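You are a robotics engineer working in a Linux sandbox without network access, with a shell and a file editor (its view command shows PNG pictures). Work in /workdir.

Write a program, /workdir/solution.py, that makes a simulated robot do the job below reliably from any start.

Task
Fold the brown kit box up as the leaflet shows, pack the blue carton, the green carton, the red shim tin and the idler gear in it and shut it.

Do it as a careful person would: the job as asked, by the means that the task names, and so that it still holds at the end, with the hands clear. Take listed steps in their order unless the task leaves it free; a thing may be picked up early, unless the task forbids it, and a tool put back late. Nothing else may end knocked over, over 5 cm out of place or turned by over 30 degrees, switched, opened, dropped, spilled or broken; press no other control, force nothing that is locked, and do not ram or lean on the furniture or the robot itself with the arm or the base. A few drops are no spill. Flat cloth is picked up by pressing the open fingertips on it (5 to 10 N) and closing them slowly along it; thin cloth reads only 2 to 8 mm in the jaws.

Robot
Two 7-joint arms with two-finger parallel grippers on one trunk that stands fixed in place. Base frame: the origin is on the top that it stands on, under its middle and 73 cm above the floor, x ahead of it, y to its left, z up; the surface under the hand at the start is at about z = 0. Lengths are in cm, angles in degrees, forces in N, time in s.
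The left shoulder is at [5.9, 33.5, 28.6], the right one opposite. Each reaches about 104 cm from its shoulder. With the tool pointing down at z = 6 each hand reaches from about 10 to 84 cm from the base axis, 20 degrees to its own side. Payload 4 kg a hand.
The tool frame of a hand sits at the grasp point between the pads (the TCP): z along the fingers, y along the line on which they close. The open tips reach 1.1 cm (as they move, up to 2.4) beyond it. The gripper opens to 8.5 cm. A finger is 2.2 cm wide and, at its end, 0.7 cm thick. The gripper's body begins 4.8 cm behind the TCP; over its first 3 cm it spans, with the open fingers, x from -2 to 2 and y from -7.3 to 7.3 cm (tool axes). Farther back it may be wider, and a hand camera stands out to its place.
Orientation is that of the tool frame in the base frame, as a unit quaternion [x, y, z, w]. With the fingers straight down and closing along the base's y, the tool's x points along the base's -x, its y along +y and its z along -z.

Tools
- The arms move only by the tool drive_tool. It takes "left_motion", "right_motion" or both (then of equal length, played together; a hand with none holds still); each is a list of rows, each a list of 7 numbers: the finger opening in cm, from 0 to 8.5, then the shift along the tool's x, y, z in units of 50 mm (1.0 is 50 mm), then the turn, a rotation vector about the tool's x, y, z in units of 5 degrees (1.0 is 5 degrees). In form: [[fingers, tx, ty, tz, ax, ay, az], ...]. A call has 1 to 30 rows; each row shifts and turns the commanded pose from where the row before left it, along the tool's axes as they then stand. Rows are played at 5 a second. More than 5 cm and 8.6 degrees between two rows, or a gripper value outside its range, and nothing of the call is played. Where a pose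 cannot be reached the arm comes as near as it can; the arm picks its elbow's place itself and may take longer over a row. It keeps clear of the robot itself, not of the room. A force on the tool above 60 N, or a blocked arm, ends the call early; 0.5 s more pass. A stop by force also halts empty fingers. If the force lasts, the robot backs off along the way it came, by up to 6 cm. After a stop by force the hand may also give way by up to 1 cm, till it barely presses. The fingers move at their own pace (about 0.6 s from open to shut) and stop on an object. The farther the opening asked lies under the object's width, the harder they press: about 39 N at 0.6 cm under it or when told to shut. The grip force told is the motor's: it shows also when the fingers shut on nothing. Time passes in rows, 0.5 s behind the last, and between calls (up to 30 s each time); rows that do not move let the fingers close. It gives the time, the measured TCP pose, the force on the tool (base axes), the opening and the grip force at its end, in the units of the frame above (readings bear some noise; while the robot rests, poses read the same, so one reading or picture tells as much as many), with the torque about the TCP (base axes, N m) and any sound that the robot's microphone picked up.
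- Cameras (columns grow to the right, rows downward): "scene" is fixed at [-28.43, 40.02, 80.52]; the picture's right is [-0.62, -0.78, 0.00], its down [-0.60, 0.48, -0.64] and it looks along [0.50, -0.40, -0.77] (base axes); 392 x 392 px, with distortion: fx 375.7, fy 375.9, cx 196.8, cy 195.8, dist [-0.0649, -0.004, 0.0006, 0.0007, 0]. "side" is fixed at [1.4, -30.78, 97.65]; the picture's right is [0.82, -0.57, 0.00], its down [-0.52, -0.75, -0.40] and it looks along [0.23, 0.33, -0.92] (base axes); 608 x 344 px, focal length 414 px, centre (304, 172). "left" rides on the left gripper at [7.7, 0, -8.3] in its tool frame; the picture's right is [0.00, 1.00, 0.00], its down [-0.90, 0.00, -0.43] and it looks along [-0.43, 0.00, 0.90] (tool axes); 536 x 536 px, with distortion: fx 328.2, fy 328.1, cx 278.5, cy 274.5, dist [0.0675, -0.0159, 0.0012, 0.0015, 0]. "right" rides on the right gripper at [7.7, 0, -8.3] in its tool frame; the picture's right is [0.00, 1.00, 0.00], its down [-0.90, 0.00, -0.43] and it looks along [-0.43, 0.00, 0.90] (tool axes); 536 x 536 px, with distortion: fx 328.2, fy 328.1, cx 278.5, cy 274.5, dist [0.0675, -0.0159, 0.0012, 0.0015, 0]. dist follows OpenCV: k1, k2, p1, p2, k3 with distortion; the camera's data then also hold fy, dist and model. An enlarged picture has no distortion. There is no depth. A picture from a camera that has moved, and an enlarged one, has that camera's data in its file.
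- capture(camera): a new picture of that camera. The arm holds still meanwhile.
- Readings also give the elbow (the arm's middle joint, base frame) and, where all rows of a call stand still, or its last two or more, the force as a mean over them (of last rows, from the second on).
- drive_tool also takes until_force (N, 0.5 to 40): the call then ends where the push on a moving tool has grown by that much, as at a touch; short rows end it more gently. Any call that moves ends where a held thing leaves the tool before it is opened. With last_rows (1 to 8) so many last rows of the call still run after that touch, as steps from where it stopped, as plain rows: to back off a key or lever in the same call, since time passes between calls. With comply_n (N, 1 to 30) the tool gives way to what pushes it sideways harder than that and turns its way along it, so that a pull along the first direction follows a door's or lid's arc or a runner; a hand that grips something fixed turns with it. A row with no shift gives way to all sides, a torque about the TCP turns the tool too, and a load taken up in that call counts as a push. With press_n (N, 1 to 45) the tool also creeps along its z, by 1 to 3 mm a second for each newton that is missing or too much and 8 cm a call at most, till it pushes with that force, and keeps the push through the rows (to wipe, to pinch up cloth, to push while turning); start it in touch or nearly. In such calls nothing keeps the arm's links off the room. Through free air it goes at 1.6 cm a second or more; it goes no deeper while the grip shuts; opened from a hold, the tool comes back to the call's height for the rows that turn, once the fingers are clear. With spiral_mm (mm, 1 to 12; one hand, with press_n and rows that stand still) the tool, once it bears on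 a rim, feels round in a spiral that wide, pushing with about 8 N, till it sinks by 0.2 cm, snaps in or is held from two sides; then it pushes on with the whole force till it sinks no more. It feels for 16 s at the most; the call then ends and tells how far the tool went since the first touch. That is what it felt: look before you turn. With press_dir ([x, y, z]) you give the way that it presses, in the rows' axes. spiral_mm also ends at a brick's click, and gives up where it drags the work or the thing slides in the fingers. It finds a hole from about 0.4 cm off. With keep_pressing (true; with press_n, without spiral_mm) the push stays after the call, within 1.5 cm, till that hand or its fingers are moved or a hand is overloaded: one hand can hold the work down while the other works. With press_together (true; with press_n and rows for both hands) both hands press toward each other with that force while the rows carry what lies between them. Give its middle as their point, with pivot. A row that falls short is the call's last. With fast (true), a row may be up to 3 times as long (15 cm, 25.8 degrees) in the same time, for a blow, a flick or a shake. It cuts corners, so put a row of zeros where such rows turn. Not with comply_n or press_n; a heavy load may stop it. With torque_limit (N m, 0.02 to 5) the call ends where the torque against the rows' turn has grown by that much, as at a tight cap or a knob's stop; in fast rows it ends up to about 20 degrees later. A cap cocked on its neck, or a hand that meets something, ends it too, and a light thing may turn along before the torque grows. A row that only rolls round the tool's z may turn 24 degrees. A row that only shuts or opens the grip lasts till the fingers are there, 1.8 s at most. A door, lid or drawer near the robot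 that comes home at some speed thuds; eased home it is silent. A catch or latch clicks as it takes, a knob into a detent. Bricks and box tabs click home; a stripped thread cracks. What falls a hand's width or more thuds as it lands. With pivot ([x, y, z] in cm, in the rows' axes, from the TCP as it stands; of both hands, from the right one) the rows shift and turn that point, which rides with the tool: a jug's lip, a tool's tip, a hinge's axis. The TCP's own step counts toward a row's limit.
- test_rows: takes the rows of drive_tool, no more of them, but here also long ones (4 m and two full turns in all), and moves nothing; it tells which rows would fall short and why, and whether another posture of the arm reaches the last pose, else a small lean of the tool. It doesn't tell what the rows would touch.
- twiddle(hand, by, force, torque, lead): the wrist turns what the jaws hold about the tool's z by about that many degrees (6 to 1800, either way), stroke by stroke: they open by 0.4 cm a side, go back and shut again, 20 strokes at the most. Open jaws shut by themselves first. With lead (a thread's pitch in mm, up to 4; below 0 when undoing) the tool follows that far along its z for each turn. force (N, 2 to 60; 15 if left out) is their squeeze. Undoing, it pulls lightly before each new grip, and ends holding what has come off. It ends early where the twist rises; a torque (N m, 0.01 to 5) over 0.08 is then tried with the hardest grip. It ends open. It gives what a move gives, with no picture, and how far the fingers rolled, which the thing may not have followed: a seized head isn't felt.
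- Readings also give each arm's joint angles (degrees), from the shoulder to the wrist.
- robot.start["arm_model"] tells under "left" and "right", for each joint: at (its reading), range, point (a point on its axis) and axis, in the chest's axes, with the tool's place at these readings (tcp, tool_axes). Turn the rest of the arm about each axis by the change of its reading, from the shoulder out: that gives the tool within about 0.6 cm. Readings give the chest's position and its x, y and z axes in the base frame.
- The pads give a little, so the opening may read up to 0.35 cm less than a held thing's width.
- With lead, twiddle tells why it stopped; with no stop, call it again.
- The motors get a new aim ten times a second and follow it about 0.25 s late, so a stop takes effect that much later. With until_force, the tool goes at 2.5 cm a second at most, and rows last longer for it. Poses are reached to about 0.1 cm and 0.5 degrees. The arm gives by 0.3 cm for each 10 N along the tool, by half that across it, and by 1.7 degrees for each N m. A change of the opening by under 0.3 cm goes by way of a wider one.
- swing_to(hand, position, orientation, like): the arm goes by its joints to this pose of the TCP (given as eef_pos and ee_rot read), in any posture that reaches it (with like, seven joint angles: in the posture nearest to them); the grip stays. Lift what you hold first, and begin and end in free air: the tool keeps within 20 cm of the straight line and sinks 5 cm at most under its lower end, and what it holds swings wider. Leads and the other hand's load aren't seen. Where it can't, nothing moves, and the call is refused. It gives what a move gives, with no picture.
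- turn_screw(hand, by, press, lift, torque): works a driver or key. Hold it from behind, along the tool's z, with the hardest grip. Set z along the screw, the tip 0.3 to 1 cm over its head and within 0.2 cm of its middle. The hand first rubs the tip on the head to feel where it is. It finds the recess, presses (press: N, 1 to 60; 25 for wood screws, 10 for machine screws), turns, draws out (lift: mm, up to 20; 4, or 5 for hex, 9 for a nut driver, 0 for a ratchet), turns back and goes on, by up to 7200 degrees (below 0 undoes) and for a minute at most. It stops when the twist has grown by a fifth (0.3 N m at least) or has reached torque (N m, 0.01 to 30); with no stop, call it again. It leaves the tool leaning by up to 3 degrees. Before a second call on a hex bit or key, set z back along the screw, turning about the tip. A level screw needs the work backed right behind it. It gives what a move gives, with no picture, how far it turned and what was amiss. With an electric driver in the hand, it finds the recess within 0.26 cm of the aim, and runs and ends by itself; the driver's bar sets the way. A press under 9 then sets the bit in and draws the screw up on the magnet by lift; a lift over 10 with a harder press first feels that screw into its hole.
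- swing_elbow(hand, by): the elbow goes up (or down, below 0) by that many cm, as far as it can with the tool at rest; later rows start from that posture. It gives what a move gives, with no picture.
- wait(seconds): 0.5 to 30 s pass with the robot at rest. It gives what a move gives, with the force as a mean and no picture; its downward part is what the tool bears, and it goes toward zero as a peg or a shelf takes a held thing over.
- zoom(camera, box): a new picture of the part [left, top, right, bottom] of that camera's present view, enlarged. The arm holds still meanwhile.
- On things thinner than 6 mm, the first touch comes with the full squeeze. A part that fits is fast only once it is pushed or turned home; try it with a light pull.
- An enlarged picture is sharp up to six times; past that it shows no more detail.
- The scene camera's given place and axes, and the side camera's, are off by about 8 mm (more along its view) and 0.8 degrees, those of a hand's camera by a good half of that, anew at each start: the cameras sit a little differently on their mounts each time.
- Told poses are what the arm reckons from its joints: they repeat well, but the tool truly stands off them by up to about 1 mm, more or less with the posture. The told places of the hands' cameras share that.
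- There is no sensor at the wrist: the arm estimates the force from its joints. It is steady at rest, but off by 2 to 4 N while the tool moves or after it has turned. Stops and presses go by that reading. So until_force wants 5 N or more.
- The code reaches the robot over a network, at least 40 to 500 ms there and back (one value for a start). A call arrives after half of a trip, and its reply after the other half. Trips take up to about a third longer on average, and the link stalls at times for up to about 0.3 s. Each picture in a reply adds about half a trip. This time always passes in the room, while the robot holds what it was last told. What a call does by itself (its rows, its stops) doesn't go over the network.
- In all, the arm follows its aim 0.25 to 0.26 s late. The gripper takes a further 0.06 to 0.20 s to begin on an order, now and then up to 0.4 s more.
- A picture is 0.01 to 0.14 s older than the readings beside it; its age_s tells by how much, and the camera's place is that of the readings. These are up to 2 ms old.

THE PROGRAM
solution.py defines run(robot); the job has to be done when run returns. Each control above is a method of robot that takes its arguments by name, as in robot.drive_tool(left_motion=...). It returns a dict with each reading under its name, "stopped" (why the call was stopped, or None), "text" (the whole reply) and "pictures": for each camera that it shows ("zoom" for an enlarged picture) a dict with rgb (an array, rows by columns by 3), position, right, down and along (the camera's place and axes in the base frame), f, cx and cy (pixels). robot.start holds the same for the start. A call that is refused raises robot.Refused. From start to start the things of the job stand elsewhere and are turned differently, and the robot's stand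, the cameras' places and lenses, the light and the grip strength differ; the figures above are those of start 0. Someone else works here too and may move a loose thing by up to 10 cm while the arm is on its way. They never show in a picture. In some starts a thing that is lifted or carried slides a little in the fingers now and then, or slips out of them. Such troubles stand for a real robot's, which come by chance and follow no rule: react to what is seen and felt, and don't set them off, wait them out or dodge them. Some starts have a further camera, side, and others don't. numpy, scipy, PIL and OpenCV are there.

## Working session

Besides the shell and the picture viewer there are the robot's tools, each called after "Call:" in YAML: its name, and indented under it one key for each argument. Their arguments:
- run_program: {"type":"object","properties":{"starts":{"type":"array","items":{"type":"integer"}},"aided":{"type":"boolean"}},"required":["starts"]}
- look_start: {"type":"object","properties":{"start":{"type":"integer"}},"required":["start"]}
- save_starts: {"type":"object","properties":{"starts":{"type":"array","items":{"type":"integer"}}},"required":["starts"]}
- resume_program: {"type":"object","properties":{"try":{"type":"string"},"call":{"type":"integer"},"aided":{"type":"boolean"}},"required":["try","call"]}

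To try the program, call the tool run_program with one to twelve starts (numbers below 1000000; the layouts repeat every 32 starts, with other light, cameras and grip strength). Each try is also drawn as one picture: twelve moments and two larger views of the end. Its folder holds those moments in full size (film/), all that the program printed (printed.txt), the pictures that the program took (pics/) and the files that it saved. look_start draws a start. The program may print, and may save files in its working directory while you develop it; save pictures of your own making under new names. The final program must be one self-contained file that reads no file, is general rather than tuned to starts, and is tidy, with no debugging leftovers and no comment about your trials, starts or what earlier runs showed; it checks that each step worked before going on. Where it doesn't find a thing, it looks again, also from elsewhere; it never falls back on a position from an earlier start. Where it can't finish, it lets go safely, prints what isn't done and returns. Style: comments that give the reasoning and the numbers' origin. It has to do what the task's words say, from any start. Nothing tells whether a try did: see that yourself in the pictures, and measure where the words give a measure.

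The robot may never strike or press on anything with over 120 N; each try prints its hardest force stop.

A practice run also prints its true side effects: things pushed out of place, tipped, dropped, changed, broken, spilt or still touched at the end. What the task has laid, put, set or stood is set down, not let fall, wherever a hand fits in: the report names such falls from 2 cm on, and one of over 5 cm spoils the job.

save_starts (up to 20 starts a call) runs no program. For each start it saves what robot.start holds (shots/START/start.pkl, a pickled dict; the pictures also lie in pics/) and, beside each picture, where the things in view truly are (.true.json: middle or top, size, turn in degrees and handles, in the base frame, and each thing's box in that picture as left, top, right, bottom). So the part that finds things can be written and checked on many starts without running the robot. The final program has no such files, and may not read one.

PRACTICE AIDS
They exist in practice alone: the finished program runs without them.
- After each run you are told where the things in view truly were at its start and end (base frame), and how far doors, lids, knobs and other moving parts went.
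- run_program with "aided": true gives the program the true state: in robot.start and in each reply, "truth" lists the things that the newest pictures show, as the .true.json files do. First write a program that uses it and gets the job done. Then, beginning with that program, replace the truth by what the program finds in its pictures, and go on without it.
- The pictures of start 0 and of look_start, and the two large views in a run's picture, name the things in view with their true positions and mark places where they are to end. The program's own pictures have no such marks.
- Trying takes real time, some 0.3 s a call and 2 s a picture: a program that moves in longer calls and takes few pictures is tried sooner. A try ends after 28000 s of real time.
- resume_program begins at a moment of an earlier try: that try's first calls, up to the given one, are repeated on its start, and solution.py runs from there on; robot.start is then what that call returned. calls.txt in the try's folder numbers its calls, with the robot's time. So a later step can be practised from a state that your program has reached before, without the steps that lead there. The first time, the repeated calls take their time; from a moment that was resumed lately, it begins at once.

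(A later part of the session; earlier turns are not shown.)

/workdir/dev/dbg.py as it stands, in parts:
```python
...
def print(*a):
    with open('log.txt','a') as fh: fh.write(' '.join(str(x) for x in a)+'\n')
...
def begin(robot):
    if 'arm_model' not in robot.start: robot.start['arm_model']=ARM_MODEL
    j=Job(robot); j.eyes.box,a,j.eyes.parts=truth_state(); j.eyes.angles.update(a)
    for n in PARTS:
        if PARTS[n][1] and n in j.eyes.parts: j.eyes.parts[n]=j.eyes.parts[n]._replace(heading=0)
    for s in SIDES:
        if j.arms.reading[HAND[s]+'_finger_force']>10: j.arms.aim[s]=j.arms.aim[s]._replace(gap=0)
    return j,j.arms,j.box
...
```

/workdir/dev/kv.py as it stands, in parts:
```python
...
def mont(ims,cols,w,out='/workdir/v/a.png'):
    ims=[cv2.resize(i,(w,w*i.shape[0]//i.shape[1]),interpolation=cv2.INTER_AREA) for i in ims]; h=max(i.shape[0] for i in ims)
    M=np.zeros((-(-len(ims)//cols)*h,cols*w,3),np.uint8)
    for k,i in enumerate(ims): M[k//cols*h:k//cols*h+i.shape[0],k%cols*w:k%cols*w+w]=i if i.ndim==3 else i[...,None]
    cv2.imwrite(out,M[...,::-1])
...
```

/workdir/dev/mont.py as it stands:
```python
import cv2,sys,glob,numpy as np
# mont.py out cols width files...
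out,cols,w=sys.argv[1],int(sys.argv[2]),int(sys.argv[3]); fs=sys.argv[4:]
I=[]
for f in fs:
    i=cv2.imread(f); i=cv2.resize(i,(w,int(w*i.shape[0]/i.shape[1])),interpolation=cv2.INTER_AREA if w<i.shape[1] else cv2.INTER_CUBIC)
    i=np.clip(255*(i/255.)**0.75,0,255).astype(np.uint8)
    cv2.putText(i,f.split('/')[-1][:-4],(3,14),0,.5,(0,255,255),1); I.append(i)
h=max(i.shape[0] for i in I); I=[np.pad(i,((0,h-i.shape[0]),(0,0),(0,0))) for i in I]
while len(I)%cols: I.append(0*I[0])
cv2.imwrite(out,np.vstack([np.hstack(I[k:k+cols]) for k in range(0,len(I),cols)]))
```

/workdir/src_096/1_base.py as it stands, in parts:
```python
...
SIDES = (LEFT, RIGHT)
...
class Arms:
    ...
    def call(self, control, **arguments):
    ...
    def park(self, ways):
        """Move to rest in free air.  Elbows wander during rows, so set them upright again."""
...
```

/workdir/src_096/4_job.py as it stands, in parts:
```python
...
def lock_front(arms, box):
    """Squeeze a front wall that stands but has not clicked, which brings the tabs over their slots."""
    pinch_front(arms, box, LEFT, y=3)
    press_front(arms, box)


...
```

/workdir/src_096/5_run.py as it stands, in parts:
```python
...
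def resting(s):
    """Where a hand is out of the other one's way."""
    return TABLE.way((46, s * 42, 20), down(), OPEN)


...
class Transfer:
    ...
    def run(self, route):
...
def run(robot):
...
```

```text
truly, at the start (base frame, cm): brown kit box middle [17.2, 3.5, 0.2], turned 54.0 degrees; blue carton middle [8.2, -19.6, 1.0], turned 155.0 degrees; brown kit box inside top [17.0, 3.6, 0.3], turned 54.0 degrees; green carton middle [21.2, -26.9, 0.9], turned 117.0 degrees; red shim tin middle [16.2, 24.9, 0.9], turned -127.0 degrees; idler gear middle [32.0, 32.4, 0.9], turned -112.0 degrees; brown kit box inner wall middle [28.6, -4.7, 0.2], turned to 0.0 degrees (shut 90.0, open 0.0); brown kit box wall top middle [26.6, -3.2, 0.2], turned to -0.0 degrees (shut 90.0, open 0.0); brown kit box front wall middle [24.6, -1.8, 0.2], turned to -0.0 degrees (shut 90.0, open 0.0); brown kit box right front ear middle [31.3, 7.3, 0.2], turned to -0.0 degrees (shut 90.0, open 0.0); brown kit box left front ear middle [18.2, -11.1, 0.2], turned to -0.0 degrees (shut 90.0, open 0.0); brown kit box right side middle [23.8, 12.7, 0.2], turned to 0.0 degrees (shut 90.0, open 0.0); brown kit box left side middle [10.6, -5.7, 0.2], turned to 0.0 degrees (shut 90.0, open 0.0)
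truly, at the end (base frame, cm): brown kit box middle [30.8, -1.3, 0.2], turned 110.0 degrees; blue carton middle [26.4, 0.9, 1.3], turned -160.0 degrees; brown kit box inside top [30.6, -1.3, 0.3], turned 110.0 degrees; red shim tin middle [29.1, -6.0, 1.2], turned -86.0 degrees; idler gear middle [32.0, 3.1, 1.2], turned -91.0 degrees; brown kit box left lid wing middle [33.3, -9.6, 2.7], turned to 92.7 degrees (shut 90.0, open 0.0); brown kit box right front ear middle [34.7, 7.0, 2.3], turned to 89.5 degrees (shut 90.0, open 0.0); brown kit box left side middle [33.9, -9.9, 2.3], turned to 89.6 degrees (shut 90.0, open 0.0); brown kit box wall top middle [37.0, 1.0, 4.5], turned to 86.2 degrees (shut 90.0, open 0.0); brown kit box left front ear middle [39.2, -5.1, 2.3], turned to 89.5 degrees (shut 90.0, open 0.0); brown kit box front wall middle [37.3, 1.1, 2.3], turned to 89.3 degrees (shut 90.0, open 0.0); brown kit box inner wall middle [36.6, 0.8, 2.4], turned to 92.8 degrees (shut 90.0, open 0.0); brown kit box right lid wing middle [27.4, 6.6, 2.7], turned to 95.1 degrees (shut 90.0, open 0.0); brown kit box right side middle [27.6, 7.3, 2.3], turned to 89.5 degrees (shut 90.0, open 0.0); brown kit box lid flap middle [36.2, 0.7, 2.4], turned to 85.2 degrees (shut 90.0, open 0.0); brown kit box left back ear middle [26.9, -9.9, 2.3], turned to 89.3 degrees (shut 90.0, open 0.0)
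truly, parts that move: brown kit box inner wall turns from 90 (shut) to 0 (open) degrees: 0 at the start, 0 to 109.3 on the way, 92.8 at the end; brown kit box wall top turns from 90 (shut) to 0 (open) degrees: -0 at the start, -0 to 94.2 on the way, 86.2 at the end; brown kit box front wall turns from 90 (shut) to 0 (open) degrees: -0 at the start, -0 to 90.6 on the way, 89.3 at the end; brown kit box right front ear turns from 90 (shut) to 0 (open) degrees: -0 at the start, -68.9 to 161 on the way, 89.5 at the end; brown kit box left front ear turns from 90 (shut) to 0 (open) degrees: -0 at the start, -70.6 to 161.8 on the way, 89.5 at the end; brown kit box right side turns from 90 (shut) to 0 (open) degrees: 0 at the start, -0.1 to 157.8 on the way, 89.5 at the end; brown kit box left side turns from 90 (shut) to 0 (open) degrees: 0 at the start, 0 to 158.4 on the way, 89.6 at the end; brown kit box right back ear turns from 90 (shut) to 0 (open) degrees: 0 at the start, -68.9 to 159.4 on the way, 89.3 at the end
The box is folded, packed and shut.

start 165: the program ran to its end; ended at 641 s after 315 calls; force stops 0; side effects: none; picture: runs/096_start165/film.png
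truly, at the start (base frame, cm): brown kit box middle [21.7, 2.9, 0.2], turned 85.0 degrees; blue carton middle [26.4, -20.5, 1.0], turned -8.0 degrees; brown kit box inside top [21.5, 2.9, 0.3], turned 85.0 degrees; green carton middle [20.2, -34.4, 0.9], turned 174.0 degrees; red shim tin middle [29.9, 25.8, 0.9], turned 73.0 degrees; idler gear middle [18.6, 24.3, 0.9], turned -168.0 degrees; brown kit box left front ear middle [30.0, -9.1, 0.2], turned to -0.0 degrees (shut 90.0, open 0.0); brown kit box inner wall middle [35.7, 1.8, 0.2], turned to 0.0 degrees (shut 90.0, open 0.0); brown kit box right front ear middle [31.9, 13.4, 0.2], turned to -0.0 degrees (shut 90.0, open 0.0); brown kit box wall top middle [33.2, 2.0, 0.2], turned to -0.0 degrees (shut 90.0, open 0.0); brown kit box front wall middle [30.7, 2.2, 0.2], turned to -0.0 degrees (shut 90.0, open 0.0); brown kit box left side middle [20.8, -8.4, 0.2], turned to 0.0 degrees (shut 90.0, open 0.0); brown kit box right side middle [22.6, 14.2, 0.2], turned to 0.0 degrees (shut 90.0, open 0.0); brown kit box left back ear middle [11.8, -7.6, 0.2], turned to 0.0 degrees (shut 90.0, open 0.0); brown kit box right back ear middle [13.6, 14.9, 0.2], turned to 0.0 degrees (shut 90.0, open 0.0)
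truly, at the end (base frame, cm): brown kit box middle [30.8, -1.2, 0.2], turned 109.0 degrees; blue carton middle [32.0, 3.0, 1.3], turned 19.0 degrees; brown kit box inside top [30.7, -1.3, 0.3], turned 109.0 degrees; green carton middle [26.6, 1.4, 1.2], turned -161.0 degrees; red shim tin middle [34.2, -3.9, 1.2], turned 101.0 degrees; idler gear middle [29.1, -5.5, 1.2], turned -140.0 degrees; brown kit box right front ear middle [34.9, 7.0, 2.3], turned to 89.5 degrees (shut 90.0, open 0.0); brown kit box left lid wing middle [33.2, -9.5, 2.7], turned to 95.9 degrees (shut 90.0, open 0.0); brown kit box left side middle [33.8, -9.9, 2.3], turned to 89.4 degrees (shut 90.0, open 0.0); brown kit box wall top middle [37.1, 0.9, 4.5], turned to 85.4 degrees (shut 90.0, open 0.0); brown kit box left front ear middle [39.2, -5.2, 2.3], turned to 89.5 degrees (shut 90.0, open 0.0); brown kit box front wall middle [37.4, 1.0, 2.3], turned to 89.3 degrees (shut 90.0, open 0.0); brown kit box right side middle [27.8, 7.4, 2.3], turned to 89.4 degrees (shut 90.0, open 0.0); brown kit box right lid wing middle [27.6, 6.7, 2.7], turned to 95.5 degrees (shut 90.0, open 0.0); brown kit box inner wall middle [36.7, 0.8, 2.4], turned to 93.7 degrees (shut 90.0, open 0.0); brown kit box lid flap middle [36.3, 0.7, 2.4], turned to 85.1 degrees (shut 90.0, open 0.0)
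truly, parts that move: brown kit box left front ear turns from 90 (shut) to 0 (open) degrees: -0 at the start, -70.2 to 159.8 on the way, 89.5 at the end; brown kit box inner wall turns from 90 (shut) to 0 (open) degrees: 0 at the start, 0 to 109 on the way, 93.7 at the end; brown kit box right front ear turns from 90 (shut) to 0 (open) degrees: -0 at the start, -62.6 to 162 on the way, 89.5 at the end; brown kit box wall top turns from 90 (shut) to 0 (open) degrees: -0 at the start, -0 to 97.4 on the way, 85.4 at the end; brown kit box front wall turns from 90 (shut) to 0 (open) degrees: -0 at the start, -0 to 90.7 on the way, 89.3 at the end; brown kit box left side turns from 90 (shut) to 0 (open) degrees: 0 at the start, 0 to 158.2 on the way, 89.4 at the end; brown kit box right side turns from 90 (shut) to 0 (open) degrees: 0 at the start, 0 to 156.1 on the way, 89.4 at the end; brown kit box left back ear turns from 90 (shut) to 0 (open) degrees: 0 at the start, -70.1 to 160.8 on the way, 89.4 at the end
Trouble while trying to pack the parts: the green carton is not where it should be
The box is folded, packed and shut.

start 166: the program ran to its end; ended at 620 s after 288 calls; force stops 0; side effects: none; picture: runs/096_start166/film.png
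truly, at the start (base frame, cm): brown kit box middle [21.3, 6.9, 0.2], turned 117.0 degrees; blue carton middle [26.3, -24.2, 1.0], turned -150.0 degrees; brown kit box inside top [21.1, 6.8, 0.3], turned 117.0 degrees; green carton middle [16.2, -19.1, 0.9], turned -9.0 degrees; red shim tin middle [19.0, 40.1, 0.9], turned 144.0 degrees; idler gear middle [16.2, 24.0, 0.9], turned 72.0 degrees; brown kit box left front ear middle [34.7, 1.1, 0.2], turned to -0.0 degrees (shut 90.0, open 0.0); brown kit box left side middle [26.4, -3.2, 0.2], turned to 0.0 degrees (shut 90.0, open 0.0); brown kit box inner wall middle [33.7, 13.3, 0.2], turned to 0.0 degrees (shut 90.0, open 0.0); brown kit box right front ear middle [24.3, 21.2, 0.2], turned to -0.0 degrees (shut 90.0, open 0.0); brown kit box wall top middle [31.5, 12.2, 0.2], turned to -0.0 degrees (shut 90.0, open 0.0); brown kit box front wall middle [29.3, 11.0, 0.2], turned to -0.0 degrees (shut 90.0, open 0.0); brown kit box left back ear middle [18.4, -7.3, 0.2], turned to 0.0 degrees (shut 90.0, open 0.0); brown kit box right side middle [16.1, 16.9, 0.2], turned to 0.0 degrees (shut 90.0, open 0.0); brown kit box back wall middle [13.2, 2.7, 0.2], turned to -0.0 degrees (shut 90.0, open 0.0); brown kit box left lid wing middle [10.1, -10.5, 0.2], turned to 0.0 degrees (shut 90.0, open 0.0)
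truly, at the end (base frame, cm): brown kit box middle [30.8, -1.1, 0.2], turned 110.0 degrees; blue carton middle [31.7, 3.0, 1.3], turned -160.0 degrees; brown kit box inside top [30.7, -1.2, 0.3], turned 110.0 degrees; green carton middle [34.5, -3.8, 1.2], turned 19.0 degrees; red shim tin middle [26.4, 1.2, 1.2], turned 149.0 degrees; idler gear middle [29.1, -5.8, 1.2], turned 101.0 degrees; brown kit box right front ear middle [34.9, 7.2, 2.3], turned to 89.5 degrees (shut 90.0, open 0.0); brown kit box left lid wing middle [33.3, -9.4, 2.7], turned to 93.0 degrees (shut 90.0, open 0.0); brown kit box left side middle [34.0, -9.8, 2.3], turned to 89.3 degrees (shut 90.0, open 0.0); brown kit box wall top middle [37.1, 1.1, 4.5], turned to 83.5 degrees (shut 90.0, open 0.0); brown kit box left front ear middle [39.2, -5.0, 2.3], turned to 89.5 degrees (shut 90.0, open 0.0); brown kit box front wall middle [37.4, 1.2, 2.3], turned to 89.3 degrees (shut 90.0, open 0.0); brown kit box inner wall middle [36.7, 1.0, 2.4], turned to 95.5 degrees (shut 90.0, open 0.0); brown kit box right lid wing middle [27.5, 6.7, 2.7], turned to 95.4 degrees (shut 90.0, open 0.0); brown kit box lid flap middle [36.3, 0.8, 2.5], turned to 85.5 degrees (shut 90.0, open 0.0); brown kit box right side middle [27.7, 7.5, 2.3], turned to 89.3 degrees (shut 90.0, open 0.0)
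truly, parts that move: brown kit box left front ear turns from 90 (shut) to 0 (open) degrees: -0 at the start, -68.1 to 159.6 on the way, 89.5 at the end; brown kit box left side turns from 90 (shut) to 0 (open) degrees: 0 at the start, -0.1 to 157.6 on the way, 89.3 at the end; brown kit box inner wall turns from 90 (shut) to 0 (open) degrees: 0 at the start, 0 to 108.9 on the way, 95.5 at the end; brown kit box right front ear turns from 90 (shut) to 0 (open) degrees: -0 at the start, -69.7 to 160.5 on the way, 89.5 at the end; brown kit box wall top turns from 90 (shut) to 0 (open) degrees: -0 at the start, -0 to 97.1 on the way, 83.5 at the end; brown kit box front wall turns from 90 (shut) to 0 (open) degrees: -0 at the start, -0.1 to 90.6 on the way, 89.3 at the end; brown kit box left back ear turns from 90 (shut) to 0 (open) degrees: 0 at the start, -68.1 to 164.9 on the way, 89.5 at the end; brown kit box right side turns from 90 (shut) to 0 (open) degrees: 0 at the start, 0 to 158.1 on the way, 89.3 at the end
The box is folded, packed and shut.

start 167: the program ran to its end; ended at 514 s after 282 calls; force stops 0; side effects: none; picture: runs/096_start167/film.png
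truly, at the start (base frame, cm): brown kit box middle [19.3, -0.8, 0.2], turned 87.0 degrees; blue carton middle [35.2, -20.0, 1.0], turned 27.0 degrees; brown kit box inside top [19.1, -0.8, 0.3], turned 87.0 degrees; green carton middle [23.6, -30.5, 0.9], turned -146.0 degrees; red shim tin middle [29.3, 23.2, 0.9], turned 43.0 degrees; idler gear middle [19.9, 20.2, 0.9], turned 143.0 degrees; brown kit box right front ear middle [29.1, 10.1, 0.2], turned to -0.0 degrees (shut 90.0, open 0.0); brown kit box inner wall middle [33.3, -1.4, 0.2], turned to 0.0 degrees (shut 90.0, open 0.0); brown kit box wall top middle [30.8, -1.3, 0.2], turned to -0.0 degrees (shut 90.0, open 0.0); brown kit box front wall middle [28.3, -1.2, 0.2], turned to -0.0 degrees (shut 90.0, open 0.0); brown kit box right side middle [19.8, 10.5, 0.2], turned to 0.0 degrees (shut 90.0, open 0.0); brown kit box left front ear middle [28.0, -12.5, 0.2], turned to -0.0 degrees (shut 90.0, open 0.0); brown kit box right back ear middle [10.8, 10.9, 0.2], turned to 0.0 degrees (shut 90.0, open 0.0); brown kit box left side middle [18.8, -12.1, 0.2], turned to 0.0 degrees (shut 90.0, open 0.0); brown kit box back wall middle [10.2, -0.3, 0.2], turned to -0.0 degrees (shut 90.0, open 0.0)
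truly, at the end (base frame, cm): brown kit box middle [31.2, -1.4, 0.2], turned 110.0 degrees; blue carton middle [32.3, 3.1, 1.3], turned 20.0 degrees; brown kit box inside top [31.0, -1.5, 0.3], turned 110.0 degrees; green carton middle [29.1, -5.9, 1.2], turned -71.0 degrees; red shim tin middle [34.8, -3.9, 1.2], turned 27.0 degrees; idler gear middle [26.8, 1.0, 1.2], turned -179.0 degrees; brown kit box left lid wing middle [33.7, -9.6, 2.7], turned to 94.5 degrees (shut 90.0, open 0.0); brown kit box left side middle [34.3, -10.0, 2.3], turned to 89.3 degrees (shut 90.0, open 0.0); brown kit box right front ear middle [35.1, 6.9, 2.3], turned to 89.5 degrees (shut 90.0, open 0.0); brown kit box wall top middle [37.4, 0.9, 4.5], turned to 85.9 degrees (shut 90.0, open 0.0); brown kit box left front ear middle [39.6, -5.2, 2.3], turned to 89.5 degrees (shut 90.0, open 0.0); brown kit box front wall middle [37.7, 1.0, 2.3], turned to 89.3 degrees (shut 90.0, open 0.0); brown kit box right lid wing middle [27.7, 6.6, 2.7], turned to 89.1 degrees (shut 90.0, open 0.0); brown kit box inner wall middle [37.0, 0.7, 2.4], turned to 93.1 degrees (shut 90.0, open 0.0); brown kit box lid flap middle [36.6, 0.6, 2.5], turned to 85.5 degrees (shut 90.0, open 0.0); brown kit box right side middle [28.0, 7.2, 2.3], turned to 89.3 degrees (shut 90.0, open 0.0)
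truly, parts that move: brown kit box right front ear turns from 90 (shut) to 0 (open) degrees: -0 at the start, -63.9 to 161.9 on the way, 89.5 at the end; brown kit box inner wall turns from 90 (shut) to 0 (open) degrees: 0 at the start, 0 to 110.5 on the way, 93.1 at the end; brown kit box wall top turns from 90 (shut) to 0 (open) degrees: -0 at the start, -0 to 97.6 on the way, 85.9 at the end; brown kit box front wall turns from 90 (shut) to 0 (open) degrees: -0 at the start, -0 to 90.7 on the way, 89.3 at the end; brown kit box right side turns from 90 (shut) to 0 (open) degrees: 0 at the start, 0 to 156.3 on the way, 89.3 at the end; brown kit box left front ear turns from 90 (shut) to 0 (open) degrees: -0 at the start, -70.1 to 159.3 on the way, 89.5 at the end; brown kit box right back ear turns from 90 (shut) to 0 (open) degrees: 0 at the start, -63.9 to 168 on the way, 89.3 at the end; brown kit box left side turns from 90 (shut) to 0 (open) degrees: 0 at the start, 0 to 158.2 on the way, 89.3 at the end
Trouble while trying to pack the parts: the red shim tin has moved
The box is folded, packed and shut.

start 168: the program ran to its end; ended at 514 s after 274 calls; force stops 0; side effects: none; picture: runs/096_start168/film.png
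truly, at the start (base frame, cm): brown kit box middle [21.9, 2.2, 0.2], turned 111.0 degrees; blue carton middle [18.3, -19.4, 1.0], turned -120.0 degrees; brown kit box inside top [21.8, 2.1, 0.3], turned 111.0 degrees; green carton middle [27.8, -21.5, 0.9], turned 135.0 degrees; red shim tin middle [16.4, 31.6, 0.9], turned -37.0 degrees; idler gear middle [13.5, 21.3, 0.9], turned -60.0 degrees; brown kit box left front ear middle [34.7, -5.0, 0.2], turned to -0.0 degrees (shut 90.0, open 0.0); brown kit box right front ear middle [26.5, 16.1, 0.2], turned to -0.0 degrees (shut 90.0, open 0.0); brown kit box inner wall middle [35.0, 7.2, 0.2], turned to 0.0 degrees (shut 90.0, open 0.0); brown kit box wall top middle [32.7, 6.4, 0.2], turned to -0.0 degrees (shut 90.0, open 0.0); brown kit box left side middle [26.0, -8.4, 0.2], turned to 0.0 degrees (shut 90.0, open 0.0); brown kit box front wall middle [30.4, 5.5, 0.2], turned to -0.0 degrees (shut 90.0, open 0.0); brown kit box right side middle [17.8, 12.7, 0.2], turned to 0.0 degrees (shut 90.0, open 0.0); brown kit box left back ear middle [17.6, -11.6, 0.2], turned to 0.0 degrees (shut 90.0, open 0.0)
truly, at the end (base frame, cm): brown kit box middle [31.0, -1.2, 0.2], turned 110.0 degrees; blue carton middle [34.8, -3.8, 1.3], turned -71.0 degrees; brown kit box inside top [30.8, -1.3, 0.3], turned 110.0 degrees; green carton middle [32.0, 3.2, 1.2], turned 110.0 degrees; red shim tin middle [29.1, -5.7, 1.2], turned -27.0 degrees; idler gear middle [26.9, 1.2, 1.2], turned -20.0 degrees; brown kit box left lid wing middle [33.4, -9.4, 2.8], turned to 95.2 degrees (shut 90.0, open 0.0); brown kit box right front ear middle [35.0, 7.1, 2.3], turned to 89.5 degrees (shut 90.0, open 0.0); brown kit box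 left side middle [34.1, -9.8, 2.3], turned to 89.2 degrees (shut 90.0, open 0.0); brown kit box wall top middle [37.2, 1.0, 4.5], turned to 85.2 degrees (shut 90.0, open 0.0); brown kit box left front ear middle [39.4, -5.1, 2.3], turned to 89.5 degrees (shut 90.0, open 0.0); brown kit box front wall middle [37.5, 1.1, 2.3], turned to 89.3 degrees (shut 90.0, open 0.0); brown kit box lid flap middle [36.4, 0.7, 2.6], turned to 85.9 degrees (shut 90.0, open 0.0); brown kit box right lid wing middle [27.7, 6.7, 2.8], turned to 95.1 degrees (shut 90.0, open 0.0); brown kit box inner wall middle [36.8, 0.9, 2.4], turned to 93.9 degrees (shut 90.0, open 0.0); brown kit box right side middle [27.9, 7.4, 2.3], turned to 89.2 degrees (shut 90.0, open 0.0)
truly, parts that move: brown kit box left front ear turns from 90 (shut) to 0 (open) degrees: -0 at the start, -69.5 to 161.3 on the way, 89.5 at the end; brown kit box right front ear turns from 90 (shut) to 0 (open) degrees: -0 at the start, -69.5 to 159.5 on the way, 89.5 at the end; brown kit box inner wall turns from 90 (shut) to 0 (open) degrees: 0 at the start, 0 to 109.3 on the way, 93.9 at the end; brown kit box wall top turns from 90 (shut) to 0 (open) degrees: -0 at the start, -0.3 to 97.3 on the way, 85.2 at the end; brown kit box left side turns from 90 (shut) to 0 (open) degrees: 0 at the start, 0 to 158 on the way, 89.2 at the end; brown kit box front wall turns from 90 (shut) to 0 (open) degrees: -0 at the start, -0.4 to 90.7 on the way, 89.3 at the end; brown kit box right side turns from 90 (shut) to 0 (open) degrees: 0 at the start, 0 to 158 on the way, 89.2 at the end; brown kit box left back ear turns from 90 (shut) to 0 (open) degrees: 0 at the start, -69.5 to 163.4 on the way, 89.4 at the end
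The box is folded, packed and shut.

start 169: the program ran to its end; ended at 565 s after 318 calls; force stops 0; side effects: none; picture: runs/096_start169/film.png
truly, at the start (base frame, cm): brown kit box middle [25.7, 3.5, 0.2], turned 103.0 degrees; blue carton middle [36.7, -13.2, 1.0], turned -58.0 degrees; brown kit box inside top [25.6, 3.5, 0.3], turned 103.0 degrees; green carton middle [26.5, -24.9, 0.9], turned -162.0 degrees; red shim tin middle [25.1, 35.2, 0.9], turned 176.0 degrees; idler gear middle [21.2, 21.8, 0.9], turned 155.0 degrees; brown kit box left front ear middle [37.3, -5.4, 0.2], turned to -0.0 degrees (shut 90.0, open 0.0); brown kit box left side middle [28.3, -7.5, 0.2], turned to 0.0 degrees (shut 90.0, open 0.0); brown kit box right front ear middle [32.2, 16.6, 0.2], turned to -0.0 degrees (shut 90.0, open 0.0); brown kit box inner wall middle [39.4, 6.7, 0.2], turned to -0.0 degrees (shut 90.0, open 0.0); brown kit box wall top middle [37.0, 6.1, 0.2], turned to -0.0 degrees (shut 90.0, open 0.0); brown kit box front wall middle [34.6, 5.6, 0.2], turned to -0.0 degrees (shut 90.0, open 0.0); brown kit box left back ear middle [19.5, -9.5, 0.2], turned to 0.0 degrees (shut 90.0, open 0.0); brown kit box right side middle [23.2, 14.6, 0.2], turned to 0.0 degrees (shut 90.0, open 0.0); brown kit box back wall middle [16.9, 1.5, 0.2], turned to -0.0 degrees (shut 90.0, open 0.0)
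truly, at the end (base frame, cm): brown kit box middle [30.7, -1.5, 0.2], turned 109.0 degrees; blue carton middle [32.0, 2.9, 1.3], turned -71.0 degrees; brown kit box inside top [30.6, -1.5, 0.3], turned 109.0 degrees; green carton middle [34.3, -4.0, 1.2], turned -161.0 degrees; red shim tin middle [26.6, 1.2, 1.2], turned -166.0 degrees; idler gear middle [29.2, -5.7, 1.2], turned -167.0 degrees; brown kit box left lid wing middle [33.1, -9.7, 2.7], turned to 94.5 degrees (shut 90.0, open 0.0); brown kit box right front ear middle [34.8, 6.8, 2.3], turned to 89.6 degrees (shut 90.0, open 0.0); brown kit box left side middle [33.8, -10.1, 2.3], turned to 89.3 degrees (shut 90.0, open 0.0); brown kit box wall top middle [37.0, 0.7, 4.6], turned to 73.3 degrees (shut 90.0, open 0.0); brown kit box left front ear middle [39.1, -5.4, 2.3], turned to 89.6 degrees (shut 90.0, open 0.0); brown kit box inner wall middle [36.6, 0.6, 2.5], turned to 105.3 degrees (shut 90.0, open 0.0); brown kit box front wall middle [37.3, 0.8, 2.3], turned to 89.6 degrees (shut 90.0, open 0.0); brown kit box right lid wing middle [27.5, 6.4, 2.7], turned to 94.9 degrees (shut 90.0, open 0.0); brown kit box right side middle [27.7, 7.2, 2.3], turned to 89.3 degrees (shut 90.0, open 0.0); brown kit box lid flap middle [36.2, 0.4, 2.4], turned to 85.4 degrees (shut 90.0, open 0.0)
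truly, parts that move: brown kit box left front ear turns from 90 (shut) to 0 (open) degrees: -0 at the start, -70.6 to 159.3 on the way, 89.6 at the end; brown kit box left side turns from 90 (shut) to 0 (open) degrees: 0 at the start, 0 to 158.3 on the way, 89.3 at the end; brown kit box right front ear turns from 90 (shut) to 0 (open) degrees: -0 at the start, -68.8 to 161.2 on the way, 89.6 at the end; brown kit box inner wall turns from 90 (shut) to 0 (open) degrees: -0 at the start, -0 to 122.4 on the way, 105.3 at the end; brown kit box wall top turns from 90 (shut) to 0 (open) degrees: -0 at the start, -0 to 84.9 on the way, 73.3 at the end; brown kit box front wall turns from 90 (shut) to 0 (open) degrees: -0 at the start, -0 to 90.7 on the way, 89.6 at the end; brown kit box left back ear turns from 90 (shut) to 0 (open) degrees: 0 at the start, -70.5 to 161.5 on the way, 89.6 at the end; brown kit box right side turns from 90 (shut) to 0 (open) degrees: 0 at the start, 0 to 157.8 on the way, 89.3 at the end
Trouble while trying to set the blue carton aside: the blue carton has moved
The box is folded, packed and shut.

start 170: the program ran to its end; ended at 555 s after 268 calls; force stops 0; side effects: none; picture: runs/096_start170/film.png
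truly, at the start (base frame, cm): brown kit box middle [24.1, 2.4, 0.2], turned 88.0 degrees; blue carton middle [30.8, -18.4, 1.0], turned -50.0 degrees; brown kit box inside top [24.0, 2.4, 0.3], turned 88.0 degrees; green carton middle [11.0, -22.6, 0.9], turned 148.0 degrees; red shim tin middle [33.1, 19.8, 0.9], turned -100.0 degrees; idler gear middle [24.4, 21.4, 0.9], turned -47.0 degrees; brown kit box right front ear middle [33.7, 13.5, 0.2], turned to -0.0 degrees (shut 90.0, open 0.0); brown kit box left front ear middle [33.1, -9.1, 0.2], turned to -0.0 degrees (shut 90.0, open 0.0); brown kit box inner wall middle [38.1, 2.1, 0.2], turned to 0.0 degrees (shut 90.0, open 0.0); brown kit box wall top middle [35.7, 2.1, 0.2], turned to -0.0 degrees (shut 90.0, open 0.0); brown kit box front wall middle [33.2, 2.2, 0.2], turned to -0.0 degrees (shut 90.0, open 0.0); brown kit box right side middle [24.4, 13.7, 0.2], turned to 0.0 degrees (shut 90.0, open 0.0); brown kit box left side middle [23.8, -8.9, 0.2], turned to 0.0 degrees (shut 90.0, open 0.0); brown kit box right back ear middle [15.4, 14.0, 0.2], turned to 0.0 degrees (shut 90.0, open 0.0); brown kit box left back ear middle [14.8, -8.6, 0.2], turned to 0.0 degrees (shut 90.0, open 0.0)
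truly, at the end (base frame, cm): brown kit box middle [31.0, -1.3, 0.2], turned 110.0 degrees; blue carton middle [34.7, -3.8, 1.3], turned -70.0 degrees; brown kit box inside top [30.9, -1.3, 0.3], turned 110.0 degrees; green carton middle [29.4, -5.8, 1.2], turned 110.0 degrees; red shim tin middle [32.2, 3.1, 1.2], turned -70.0 degrees; idler gear middle [27.2, 1.3, 1.2], turned -17.0 degrees; brown kit box left lid wing middle [33.5, -9.5, 2.8], turned to 95.2 degrees (shut 90.0, open 0.0); brown kit box right front ear middle [35.0, 7.0, 2.3], turned to 89.5 degrees (shut 90.0, open 0.0); brown kit box left side middle [34.1, -9.9, 2.3], turned to 89.2 degrees (shut 90.0, open 0.0); brown kit box wall top middle [37.2, 1.0, 4.5], turned to 85.3 degrees (shut 90.0, open 0.0); brown kit box left front ear middle [39.4, -5.1, 2.3], turned to 89.5 degrees (shut 90.0, open 0.0); brown kit box front wall middle [37.5, 1.1, 2.3], turned to 89.3 degrees (shut 90.0, open 0.0); brown kit box right lid wing middle [27.7, 6.7, 2.7], turned to 92.6 degrees (shut 90.0, open 0.0); brown kit box lid flap middle [36.4, 0.7, 2.6], turned to 85.8 degrees (shut 90.0, open 0.0); brown kit box inner wall middle [36.9, 0.8, 2.4], turned to 93.7 degrees (shut 90.0, open 0.0); brown kit box right side middle [27.9, 7.4, 2.3], turned to 89.2 degrees (shut 90.0, open 0.0)
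truly, parts that move: brown kit box right front ear turns from 90 (shut) to 0 (open) degrees: -0 at the start, -68.2 to 160.2 on the way, 89.5 at the end; brown kit box left front ear turns from 90 (shut) to 0 (open) degrees: -0 at the start, -68.5 to 158.6 on the way, 89.5 at the end; brown kit box inner wall turns from 90 (shut) to 0 (open) degrees: 0 at the start, 0 to 110.5 on the way, 93.7 at the end; brown kit box wall top turns from 90 (shut) to 0 (open) degrees: -0 at the start, -0 to 98.4 on the way, 85.3 at the end; brown kit box front wall turns from 90 (shut) to 0 (open) degrees: -0 at the start, -0 to 90.7 on the way, 89.3 at the end; brown kit box right side turns from 90 (shut) to 0 (open) degrees: 0 at the start, 0 to 157.6 on the way, 89.2 at the end; brown kit box left side turns from 90 (shut) to 0 (open) degrees: 0 at the start, 0 to 157.7 on the way, 89.2 at the end; brown kit box right back ear turns from 90 (shut) to 0 (open) degrees: 0 at the start, -68.1 to 164.4 on the way, 89.4 at the end
The box is folded, packed and shut.

start 171: the program ran to its end; ended at 623 s after 283 calls; force stops 0; side effects: none; picture: runs/096_start171/film.png
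truly, at the start (base frame, cm): brown kit box middle [25.6, 2.9, 0.2], turned 82.0 degrees; blue carton middle [30.6, -28.5, 1.0], turned -157.0 degrees; brown kit box inside top [25.4, 2.9, 0.3], turned 82.0 degrees; green carton middle [9.3, -15.0, 0.9], turned -42.0 degrees; red shim tin middle [27.8, 22.2, 0.9], turned -34.0 degrees; idler gear middle [0.2, 20.5, 0.9], turned -34.0 degrees; brown kit box left front ear middle [33.2, -9.6, 0.2], turned to -0.0 degrees (shut 90.0, open 0.0); brown kit box inner wall middle [39.4, 0.9, 0.2], turned to -0.0 degrees (shut 90.0, open 0.0); brown kit box wall top middle [37.0, 1.3, 0.2], turned to -0.0 degrees (shut 90.0, open 0.0); brown kit box front wall middle [34.6, 1.6, 0.2], turned to -0.0 degrees (shut 90.0, open 0.0); brown kit box left side middle [24.0, -8.3, 0.2], turned to 0.0 degrees (shut 90.0, open 0.0); brown kit box right front ear middle [36.3, 12.8, 0.2], turned to -0.0 degrees (shut 90.0, open 0.0); brown kit box right side middle [27.1, 14.1, 0.2], turned to 0.0 degrees (shut 90.0, open 0.0); brown kit box left back ear middle [15.1, -7.1, 0.2], turned to 0.0 degrees (shut 90.0, open 0.0); brown kit box back wall middle [16.6, 4.1, 0.2], turned to -0.0 degrees (shut 90.0, open 0.0); brown kit box right back ear middle [18.2, 15.3, 0.2], turned to 0.0 degrees (shut 90.0, open 0.0)
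truly, at the end (base frame, cm): brown kit box middle [31.3, -1.2, 0.2], turned 109.0 degrees; blue carton middle [32.4, 3.2, 1.3], turned -162.0 degrees; brown kit box inside top [31.1, -1.3, 0.3], turned 109.0 degrees; green carton middle [27.1, 1.3, 1.2], turned -71.0 degrees; red shim tin middle [34.8, -3.9, 1.2], turned -6.0 degrees; idler gear middle [29.5, -5.8, 1.2], turned 101.0 degrees; brown kit box left lid wing middle [33.6, -9.5, 2.8], turned to 95.5 degrees (shut 90.0, open 0.0); brown kit box right front ear middle [35.4, 7.0, 2.3], turned to 89.5 degrees (shut 90.0, open 0.0); brown kit box left side middle [34.2, -9.9, 2.3], turned to 89.9 degrees (shut 90.0, open 0.0); brown kit box wall top middle [37.5, 0.9, 4.5], turned to 87.7 degrees (shut 90.0, open 0.0); brown kit box left front ear middle [39.6, -5.2, 2.3], turned to 89.5 degrees (shut 90.0, open 0.0); brown kit box right lid wing middle [28.1, 6.7, 2.8], turned to 95.4 degrees (shut 90.0, open 0.0); brown kit box lid flap middle [36.7, 0.6, 2.7], turned to 86.5 degrees (shut 90.0, open 0.0); brown kit box front wall middle [37.8, 1.0, 2.3], turned to 89.3 degrees (shut 90.0, open 0.0); brown kit box right side middle [28.3, 7.4, 2.3], turned to 89.8 degrees (shut 90.0, open 0.0); brown kit box inner wall middle [37.2, 0.8, 2.4], turned to 91.3 degrees (shut 90.0, open 0.0)
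truly, parts that move: brown kit box left front ear turns from 90 (shut) to 0 (open) degrees: -0 at the start, -68.3 to 160 on the way, 89.5 at the end; brown kit box inner wall turns from 90 (shut) to 0 (open) degrees: -0 at the start, -0 to 108.7 on the way, 91.3 at the end; brown kit box wall top turns from 90 (shut) to 0 (open) degrees: -0 at the start, -0 to 97.6 on the way, 87.7 at the end; brown kit box front wall turns from 90 (shut) to 0 (open) degrees: -0 at the start, -0 to 90.7 on the way, 89.3 at the end; brown kit box left side turns from 90 (shut) to 0 (open) degrees: 0 at the start, 0 to 157.6 on the way, 89.9 at the end; brown kit box right front ear turns from 90 (shut) to 0 (open) degrees: -0 at the start, -70.1 to 161.6 on the way, 89.5 at the end; brown kit box right side turns from 90 (shut) to 0 (open) degrees: 0 at the start, 0 to 158.2 on the way, 89.8 at the end; brown kit box left back ear turns from 90 (shut) to 0 (open) degrees: 0 at the start, -68.3 to 162.7 on the way, 89.3 at the end
The box is folded, packed and shut.

start 172: the program ran to its end; ended at 541 s after 290 calls; force stops 0; side effects: none; picture: runs/096_start172/film.png
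truly, at the start (base frame, cm): brown kit box middle [21.7, -7.4, 0.2], turned 119.0 degrees; blue carton middle [35.3, -24.2, 1.0], turned 86.0 degrees; brown kit box inside top [21.6, -7.5, 0.3], turned 119.0 degrees; green carton middle [22.9, -30.9, 0.9], turned 80.0 degrees; red shim tin middle [21.6, 17.3, 0.9], turned -125.0 degrees; idler gear middle [16.3, 26.4, 0.9], turned 111.0 degrees; brown kit box left front ear middle [35.3, -12.8, 0.2], turned to -0.0 degrees (shut 90.0, open 0.0); brown kit box left side middle [27.2, -17.3, 0.2], turned to 0.0 degrees (shut 90.0, open 0.0); brown kit box inner wall middle [34.0, -0.7, 0.2], turned to 0.0 degrees (shut 90.0, open 0.0); brown kit box left back ear middle [19.3, -21.7, 0.2], turned to 0.0 degrees (shut 90.0, open 0.0); brown kit box wall top middle [31.9, -1.8, 0.2], turned to -0.0 degrees (shut 90.0, open 0.0); brown kit box front wall middle [29.7, -3.0, 0.2], turned to -0.0 degrees (shut 90.0, open 0.0); brown kit box right front ear middle [24.4, 7.0, 0.2], turned to -0.0 degrees (shut 90.0, open 0.0); brown kit box left lid wing middle [11.0, -25.1, 0.2], turned to 0.0 degrees (shut 90.0, open 0.0)
truly, at the end (base frame, cm): brown kit box middle [31.0, -1.3, 0.2], turned 109.0 degrees; blue carton middle [32.3, 3.1, 1.3], turned 108.0 degrees; brown kit box inside top [30.8, -1.3, 0.3], turned 109.0 degrees; green carton middle [26.6, 1.3, 1.2], turned 109.0 degrees; red shim tin middle [34.5, -3.9, 1.2], turned -76.0 degrees; idler gear middle [29.2, -5.6, 1.2], turned 149.0 degrees; brown kit box left lid wing middle [33.4, -9.6, 2.8], turned to 92.4 degrees (shut 90.0, open 0.0); brown kit box right front ear middle [35.1, 7.0, 2.3], turned to 89.5 degrees (shut 90.0, open 0.0); brown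 kit box left side middle [34.0, -9.9, 2.3], turned to 89.1 degrees (shut 90.0, open 0.0); brown kit box wall top middle [37.2, 0.9, 4.5], turned to 85.7 degrees (shut 90.0, open 0.0); brown kit box left front ear middle [39.4, -5.2, 2.3], turned to 89.5 degrees (shut 90.0, open 0.0); brown kit box right lid wing middle [27.8, 6.7, 2.8], turned to 94.7 degrees (shut 90.0, open 0.0); brown kit box lid flap middle [36.4, 0.6, 2.7], turned to 86.4 degrees (shut 90.0, open 0.0); brown kit box front wall middle [37.5, 1.0, 2.3], turned to 89.3 degrees (shut 90.0, open 0.0); brown kit box right side middle [28.0, 7.4, 2.3], turned to 89.1 degrees (shut 90.0, open 0.0); brown kit box inner wall middle [36.9, 0.8, 2.4], turned to 93.3 degrees (shut 90.0, open 0.0)
truly, parts that move: brown kit box left front ear turns from 90 (shut) to 0 (open) degrees: -0 at the start, -71.5 to 160.5 on the way, 89.5 at the end; brown kit box left side turns from 90 (shut) to 0 (open) degrees: 0 at the start, 0 to 158.6 on the way, 89.1 at the end; brown kit box inner wall turns from 90 (shut) to 0 (open) degrees: 0 at the start, 0 to 108.9 on the way, 93.3 at the end; brown kit box left back ear turns from 90 (shut) to 0 (open) degrees: 0 at the start, -71.5 to 161.6 on the way, 89.3 at the end; brown kit box wall top turns from 90 (shut) to 0 (open) degrees: -0 at the start, -0 to 98.3 on the way, 85.7 at the end; brown kit box front wall turns from 90 (shut) to 0 (open) degrees: -0 at the start, -0 to 90.7 on the way, 89.3 at the end; brown kit box right front ear turns from 90 (shut) to 0 (open) degrees: -0 at the start, -68.4 to 160.5 on the way, 89.5 at the end; brown kit box left lid wing turns from 90 (shut) to 0 (open) degrees: 0 at the start, 0 to 168.5 on the way, 92.4 at the end
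The box is folded, packed and shut.
```

```bash
cd /workdir; ls runs/096_start164/pics/*.png | tail -8; python3 - <<'E'
import glob,subprocess
a=sorted(glob.glob('/workdir/runs/096_start164/pics/*_left.png'))
b=sorted(glob.glob('/workdir/runs/096_start169/pics/*_left.png'))
print(a[-4:],b[-4:])
subprocess.run(['python3','dev/mont.py','v/a96.png','4','400',a[-3],a[-1],b[-3],b[-1]])
E
grep -n capture runs/096_start169/calls.txt | awk '{printf "%s(%s) ",$1,$2}' | sed 's/[0-9]*://g'
```

```text
runs/096_start164/pics/279_right.png
runs/096_start164/pics/288_left.png
runs/096_start164/pics/289_right.png
runs/096_start164/pics/293_left.png
runs/096_start164/pics/295_left.png
runs/096_start164/pics/296_right.png
runs/096_start164/pics/315_left.png
runs/096_start164/pics/316_right.png
['/workdir/runs/096_start164/pics/288_left.png', '/workdir/runs/096_start164/pics/293_left.png', '/workdir/runs/096_start164/pics/295_left.png', '/workdir/runs/096_start164/pics/315_left.png'] ['/workdir/runs/096_start169/pics/334_left.png', '/workdir/runs/096_start169/pics/339_left.png', '/workdir/runs/096_start169/pics/341_left.png', '/workdir/runs/096_start169/pics/359_left.png']
4(17.4) 5(17.6) 7(20.4) 8(20.5) 10(27.2) 11(27.3) 13(29.1) 14(29.2) 21(39.2) 28(47.7) 29(47.8) 36(56.5) 45(70.8) 48(75.5) 49(75.6) 55(84.8) 56(85.0) 62(94.4) 63(94.5) 70(113.8) 71(113.9) 78(133.2) 79(133.3) 86(148.6) 87(148.7) 94(164.1) 95(164.2) 106(203.7) 107(203.8) 123(240.6) 124(240.7) 132(253.1) 133(253.2) 140(266.1) 141(266.2) 148(279.0) 149(279.1) 191(372.2) 192(372.3) 201(386.6) 202(386.7) 209(395.8) 218(412.1) 221(416.0) 222(416.1) 229(425.1) 238(443.0) 241(446.9) 242(447.0) 249(455.3) 258(471.3) 262(477.1) 263(477.2) 270(486.0) 279(503.6) 282(507.7) 283(507.8) 292(520.7) 293(520.8) 297(526.0) 299(528.7) 300(528.8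) 316(563.3) 317(563.4) 
```

View /workdir/v/a96.png

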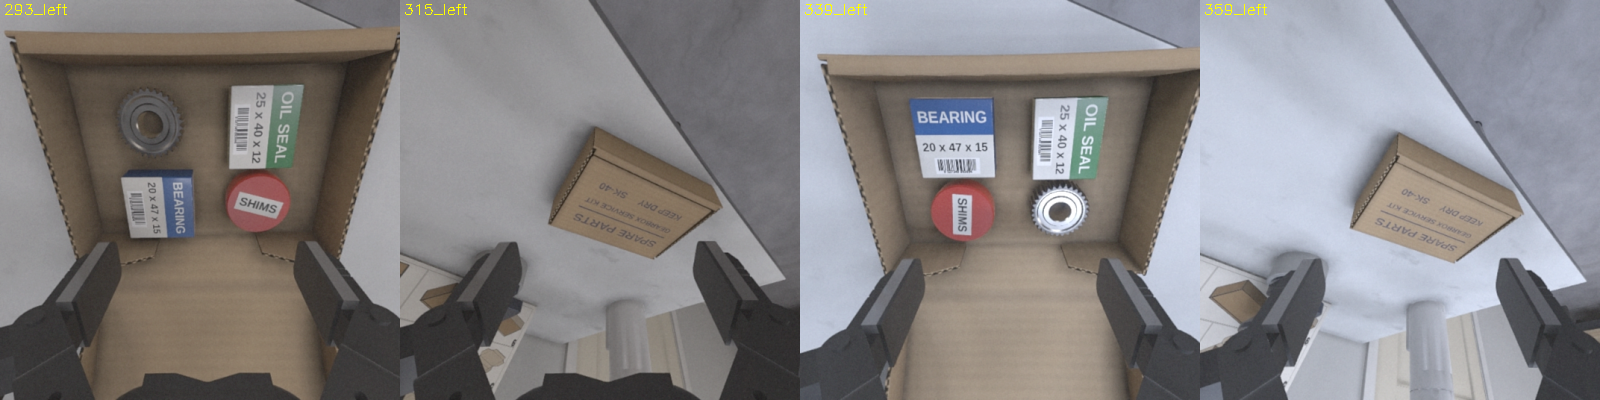

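```bash
cd /workdir && sed -n 106,125p runs/096_start169/calls.txt | tr '\n' ';'; cat > dev/x169.py <<'E'

def experiment(robot):
    j,a,b=begin(robot)
    a.call('capture',camera='scene'); a.call('capture',camera='left'); rep('after catch')
    VERBOSE.update({'lock_front','carry'})
    lock_front(a,b); a.park({s:resting(s) for s in SIDES}); a.call('capture',camera='left'); rep('after lock')
E
./mk dev/x169.py
```

```text
(no output)
```

Call:
resume_program:
  try: "096_start169"
  call: 124
  aided: true

```text
start 169: the program ran to its end; ended at 260 s after 12 calls; force stops 0; side effects: none; picture: runs/097_start169/film.png
truly, at the start (base frame, cm): brown kit box middle [25.7, 3.5, 0.2], turned 103.0 degrees; blue carton middle [36.7, -13.2, 1.0], turned -58.0 degrees; brown kit box inside top [25.6, 3.5, 0.3], turned 103.0 degrees; green carton middle [26.5, -24.9, 0.9], turned -162.0 degrees; red shim tin middle [25.1, 35.2, 0.9], turned 176.0 degrees; idler gear middle [21.2, 21.8, 0.9], turned 155.0 degrees; brown kit box left front ear middle [37.3, -5.4, 0.2], turned to -0.0 degrees (shut 90.0, open 0.0); brown kit box left side middle [28.3, -7.5, 0.2], turned to 0.0 degrees (shut 90.0, open 0.0); brown kit box right front ear middle [32.2, 16.6, 0.2], turned to -0.0 degrees (shut 90.0, open 0.0); brown kit box inner wall middle [39.4, 6.7, 0.2], turned to -0.0 degrees (shut 90.0, open 0.0); brown kit box wall top middle [37.0, 6.1, 0.2], turned to -0.0 degrees (shut 90.0, open 0.0); brown kit box front wall middle [34.6, 5.6, 0.2], turned to -0.0 degrees (shut 90.0, open 0.0); brown kit box left back ear middle [19.5, -9.5, 0.2], turned to 0.0 degrees (shut 90.0, open 0.0); brown kit box right side middle [23.2, 14.6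, 0.2], turned to 0.0 degrees (shut 90.0, open 0.0); brown kit box back wall middle [16.9, 1.5, 0.2], turned to -0.0 degrees (shut 90.0, open 0.0)
truly, at the end (base frame, cm): brown kit box middle [23.8, 0.2, 0.2], turned 89.0 degrees; blue carton middle [30.0, -33.9, 1.0], turned -90.0 degrees; brown kit box inside top [23.6, 0.2, 0.3], turned 89.0 degrees; green carton middle [26.5, -24.9, 0.9], turned -162.0 degrees; red shim tin middle [25.1, 35.2, 0.9], turned 176.0 degrees; idler gear middle [21.2, 21.8, 0.9], turned 155.0 degrees; brown kit box right front ear middle [30.5, 6.6, 2.4], turned to 89.5 degrees (shut 90.0, open 0.0); brown kit box left front ear middle [30.3, -6.3, 2.4], turned to 89.5 degrees (shut 90.0, open 0.0); brown kit box right side middle [23.9, 9.4, 2.3], turned to 88.8 degrees (shut 90.0, open 0.0); brown kit box left side middle [23.6, -9.0, 2.3], turned to 88.8 degrees (shut 90.0, open 0.0)
truly, parts that move: brown kit box left front ear turns from 90 (shut) to 0 (open) degrees: -0 at the start, -70.6 to 159.3 on the way, 89.5 at the end; brown kit box left side turns from 90 (shut) to 0 (open) degrees: 0 at the start, 0 to 158.3 on the way, 88.8 at the end; brown kit box right front ear turns from 90 (shut) to 0 (open) degrees: -0 at the start, -68.8 to 161.2 on the way, 89.5 at the end; brown kit box inner wall turns from 90 (shut) to 0 (open) degrees: -0 at the start, -0 to 122.4 on the way, 94.1 at the end; brown kit box wall top turns from 90 (shut) to 0 (open) degrees: -0 at the start, -0 to 85 on the way, 84.9 at the end; brown kit box front wall turns from 90 (shut) to 0 (open) degrees: -0 at the start, -0 to 90.7 on the way, 89.3 at the end; brown kit box left back ear turns from 90 (shut) to 0 (open) degrees: 0 at the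 start, -70.5 to 0.1 on the way, -34.6 at the end; brown kit box right side turns from 90 (shut) to 0 (open) degrees: 0 at the start, 0 to 157.8 on the way, 88.8 at the end
```

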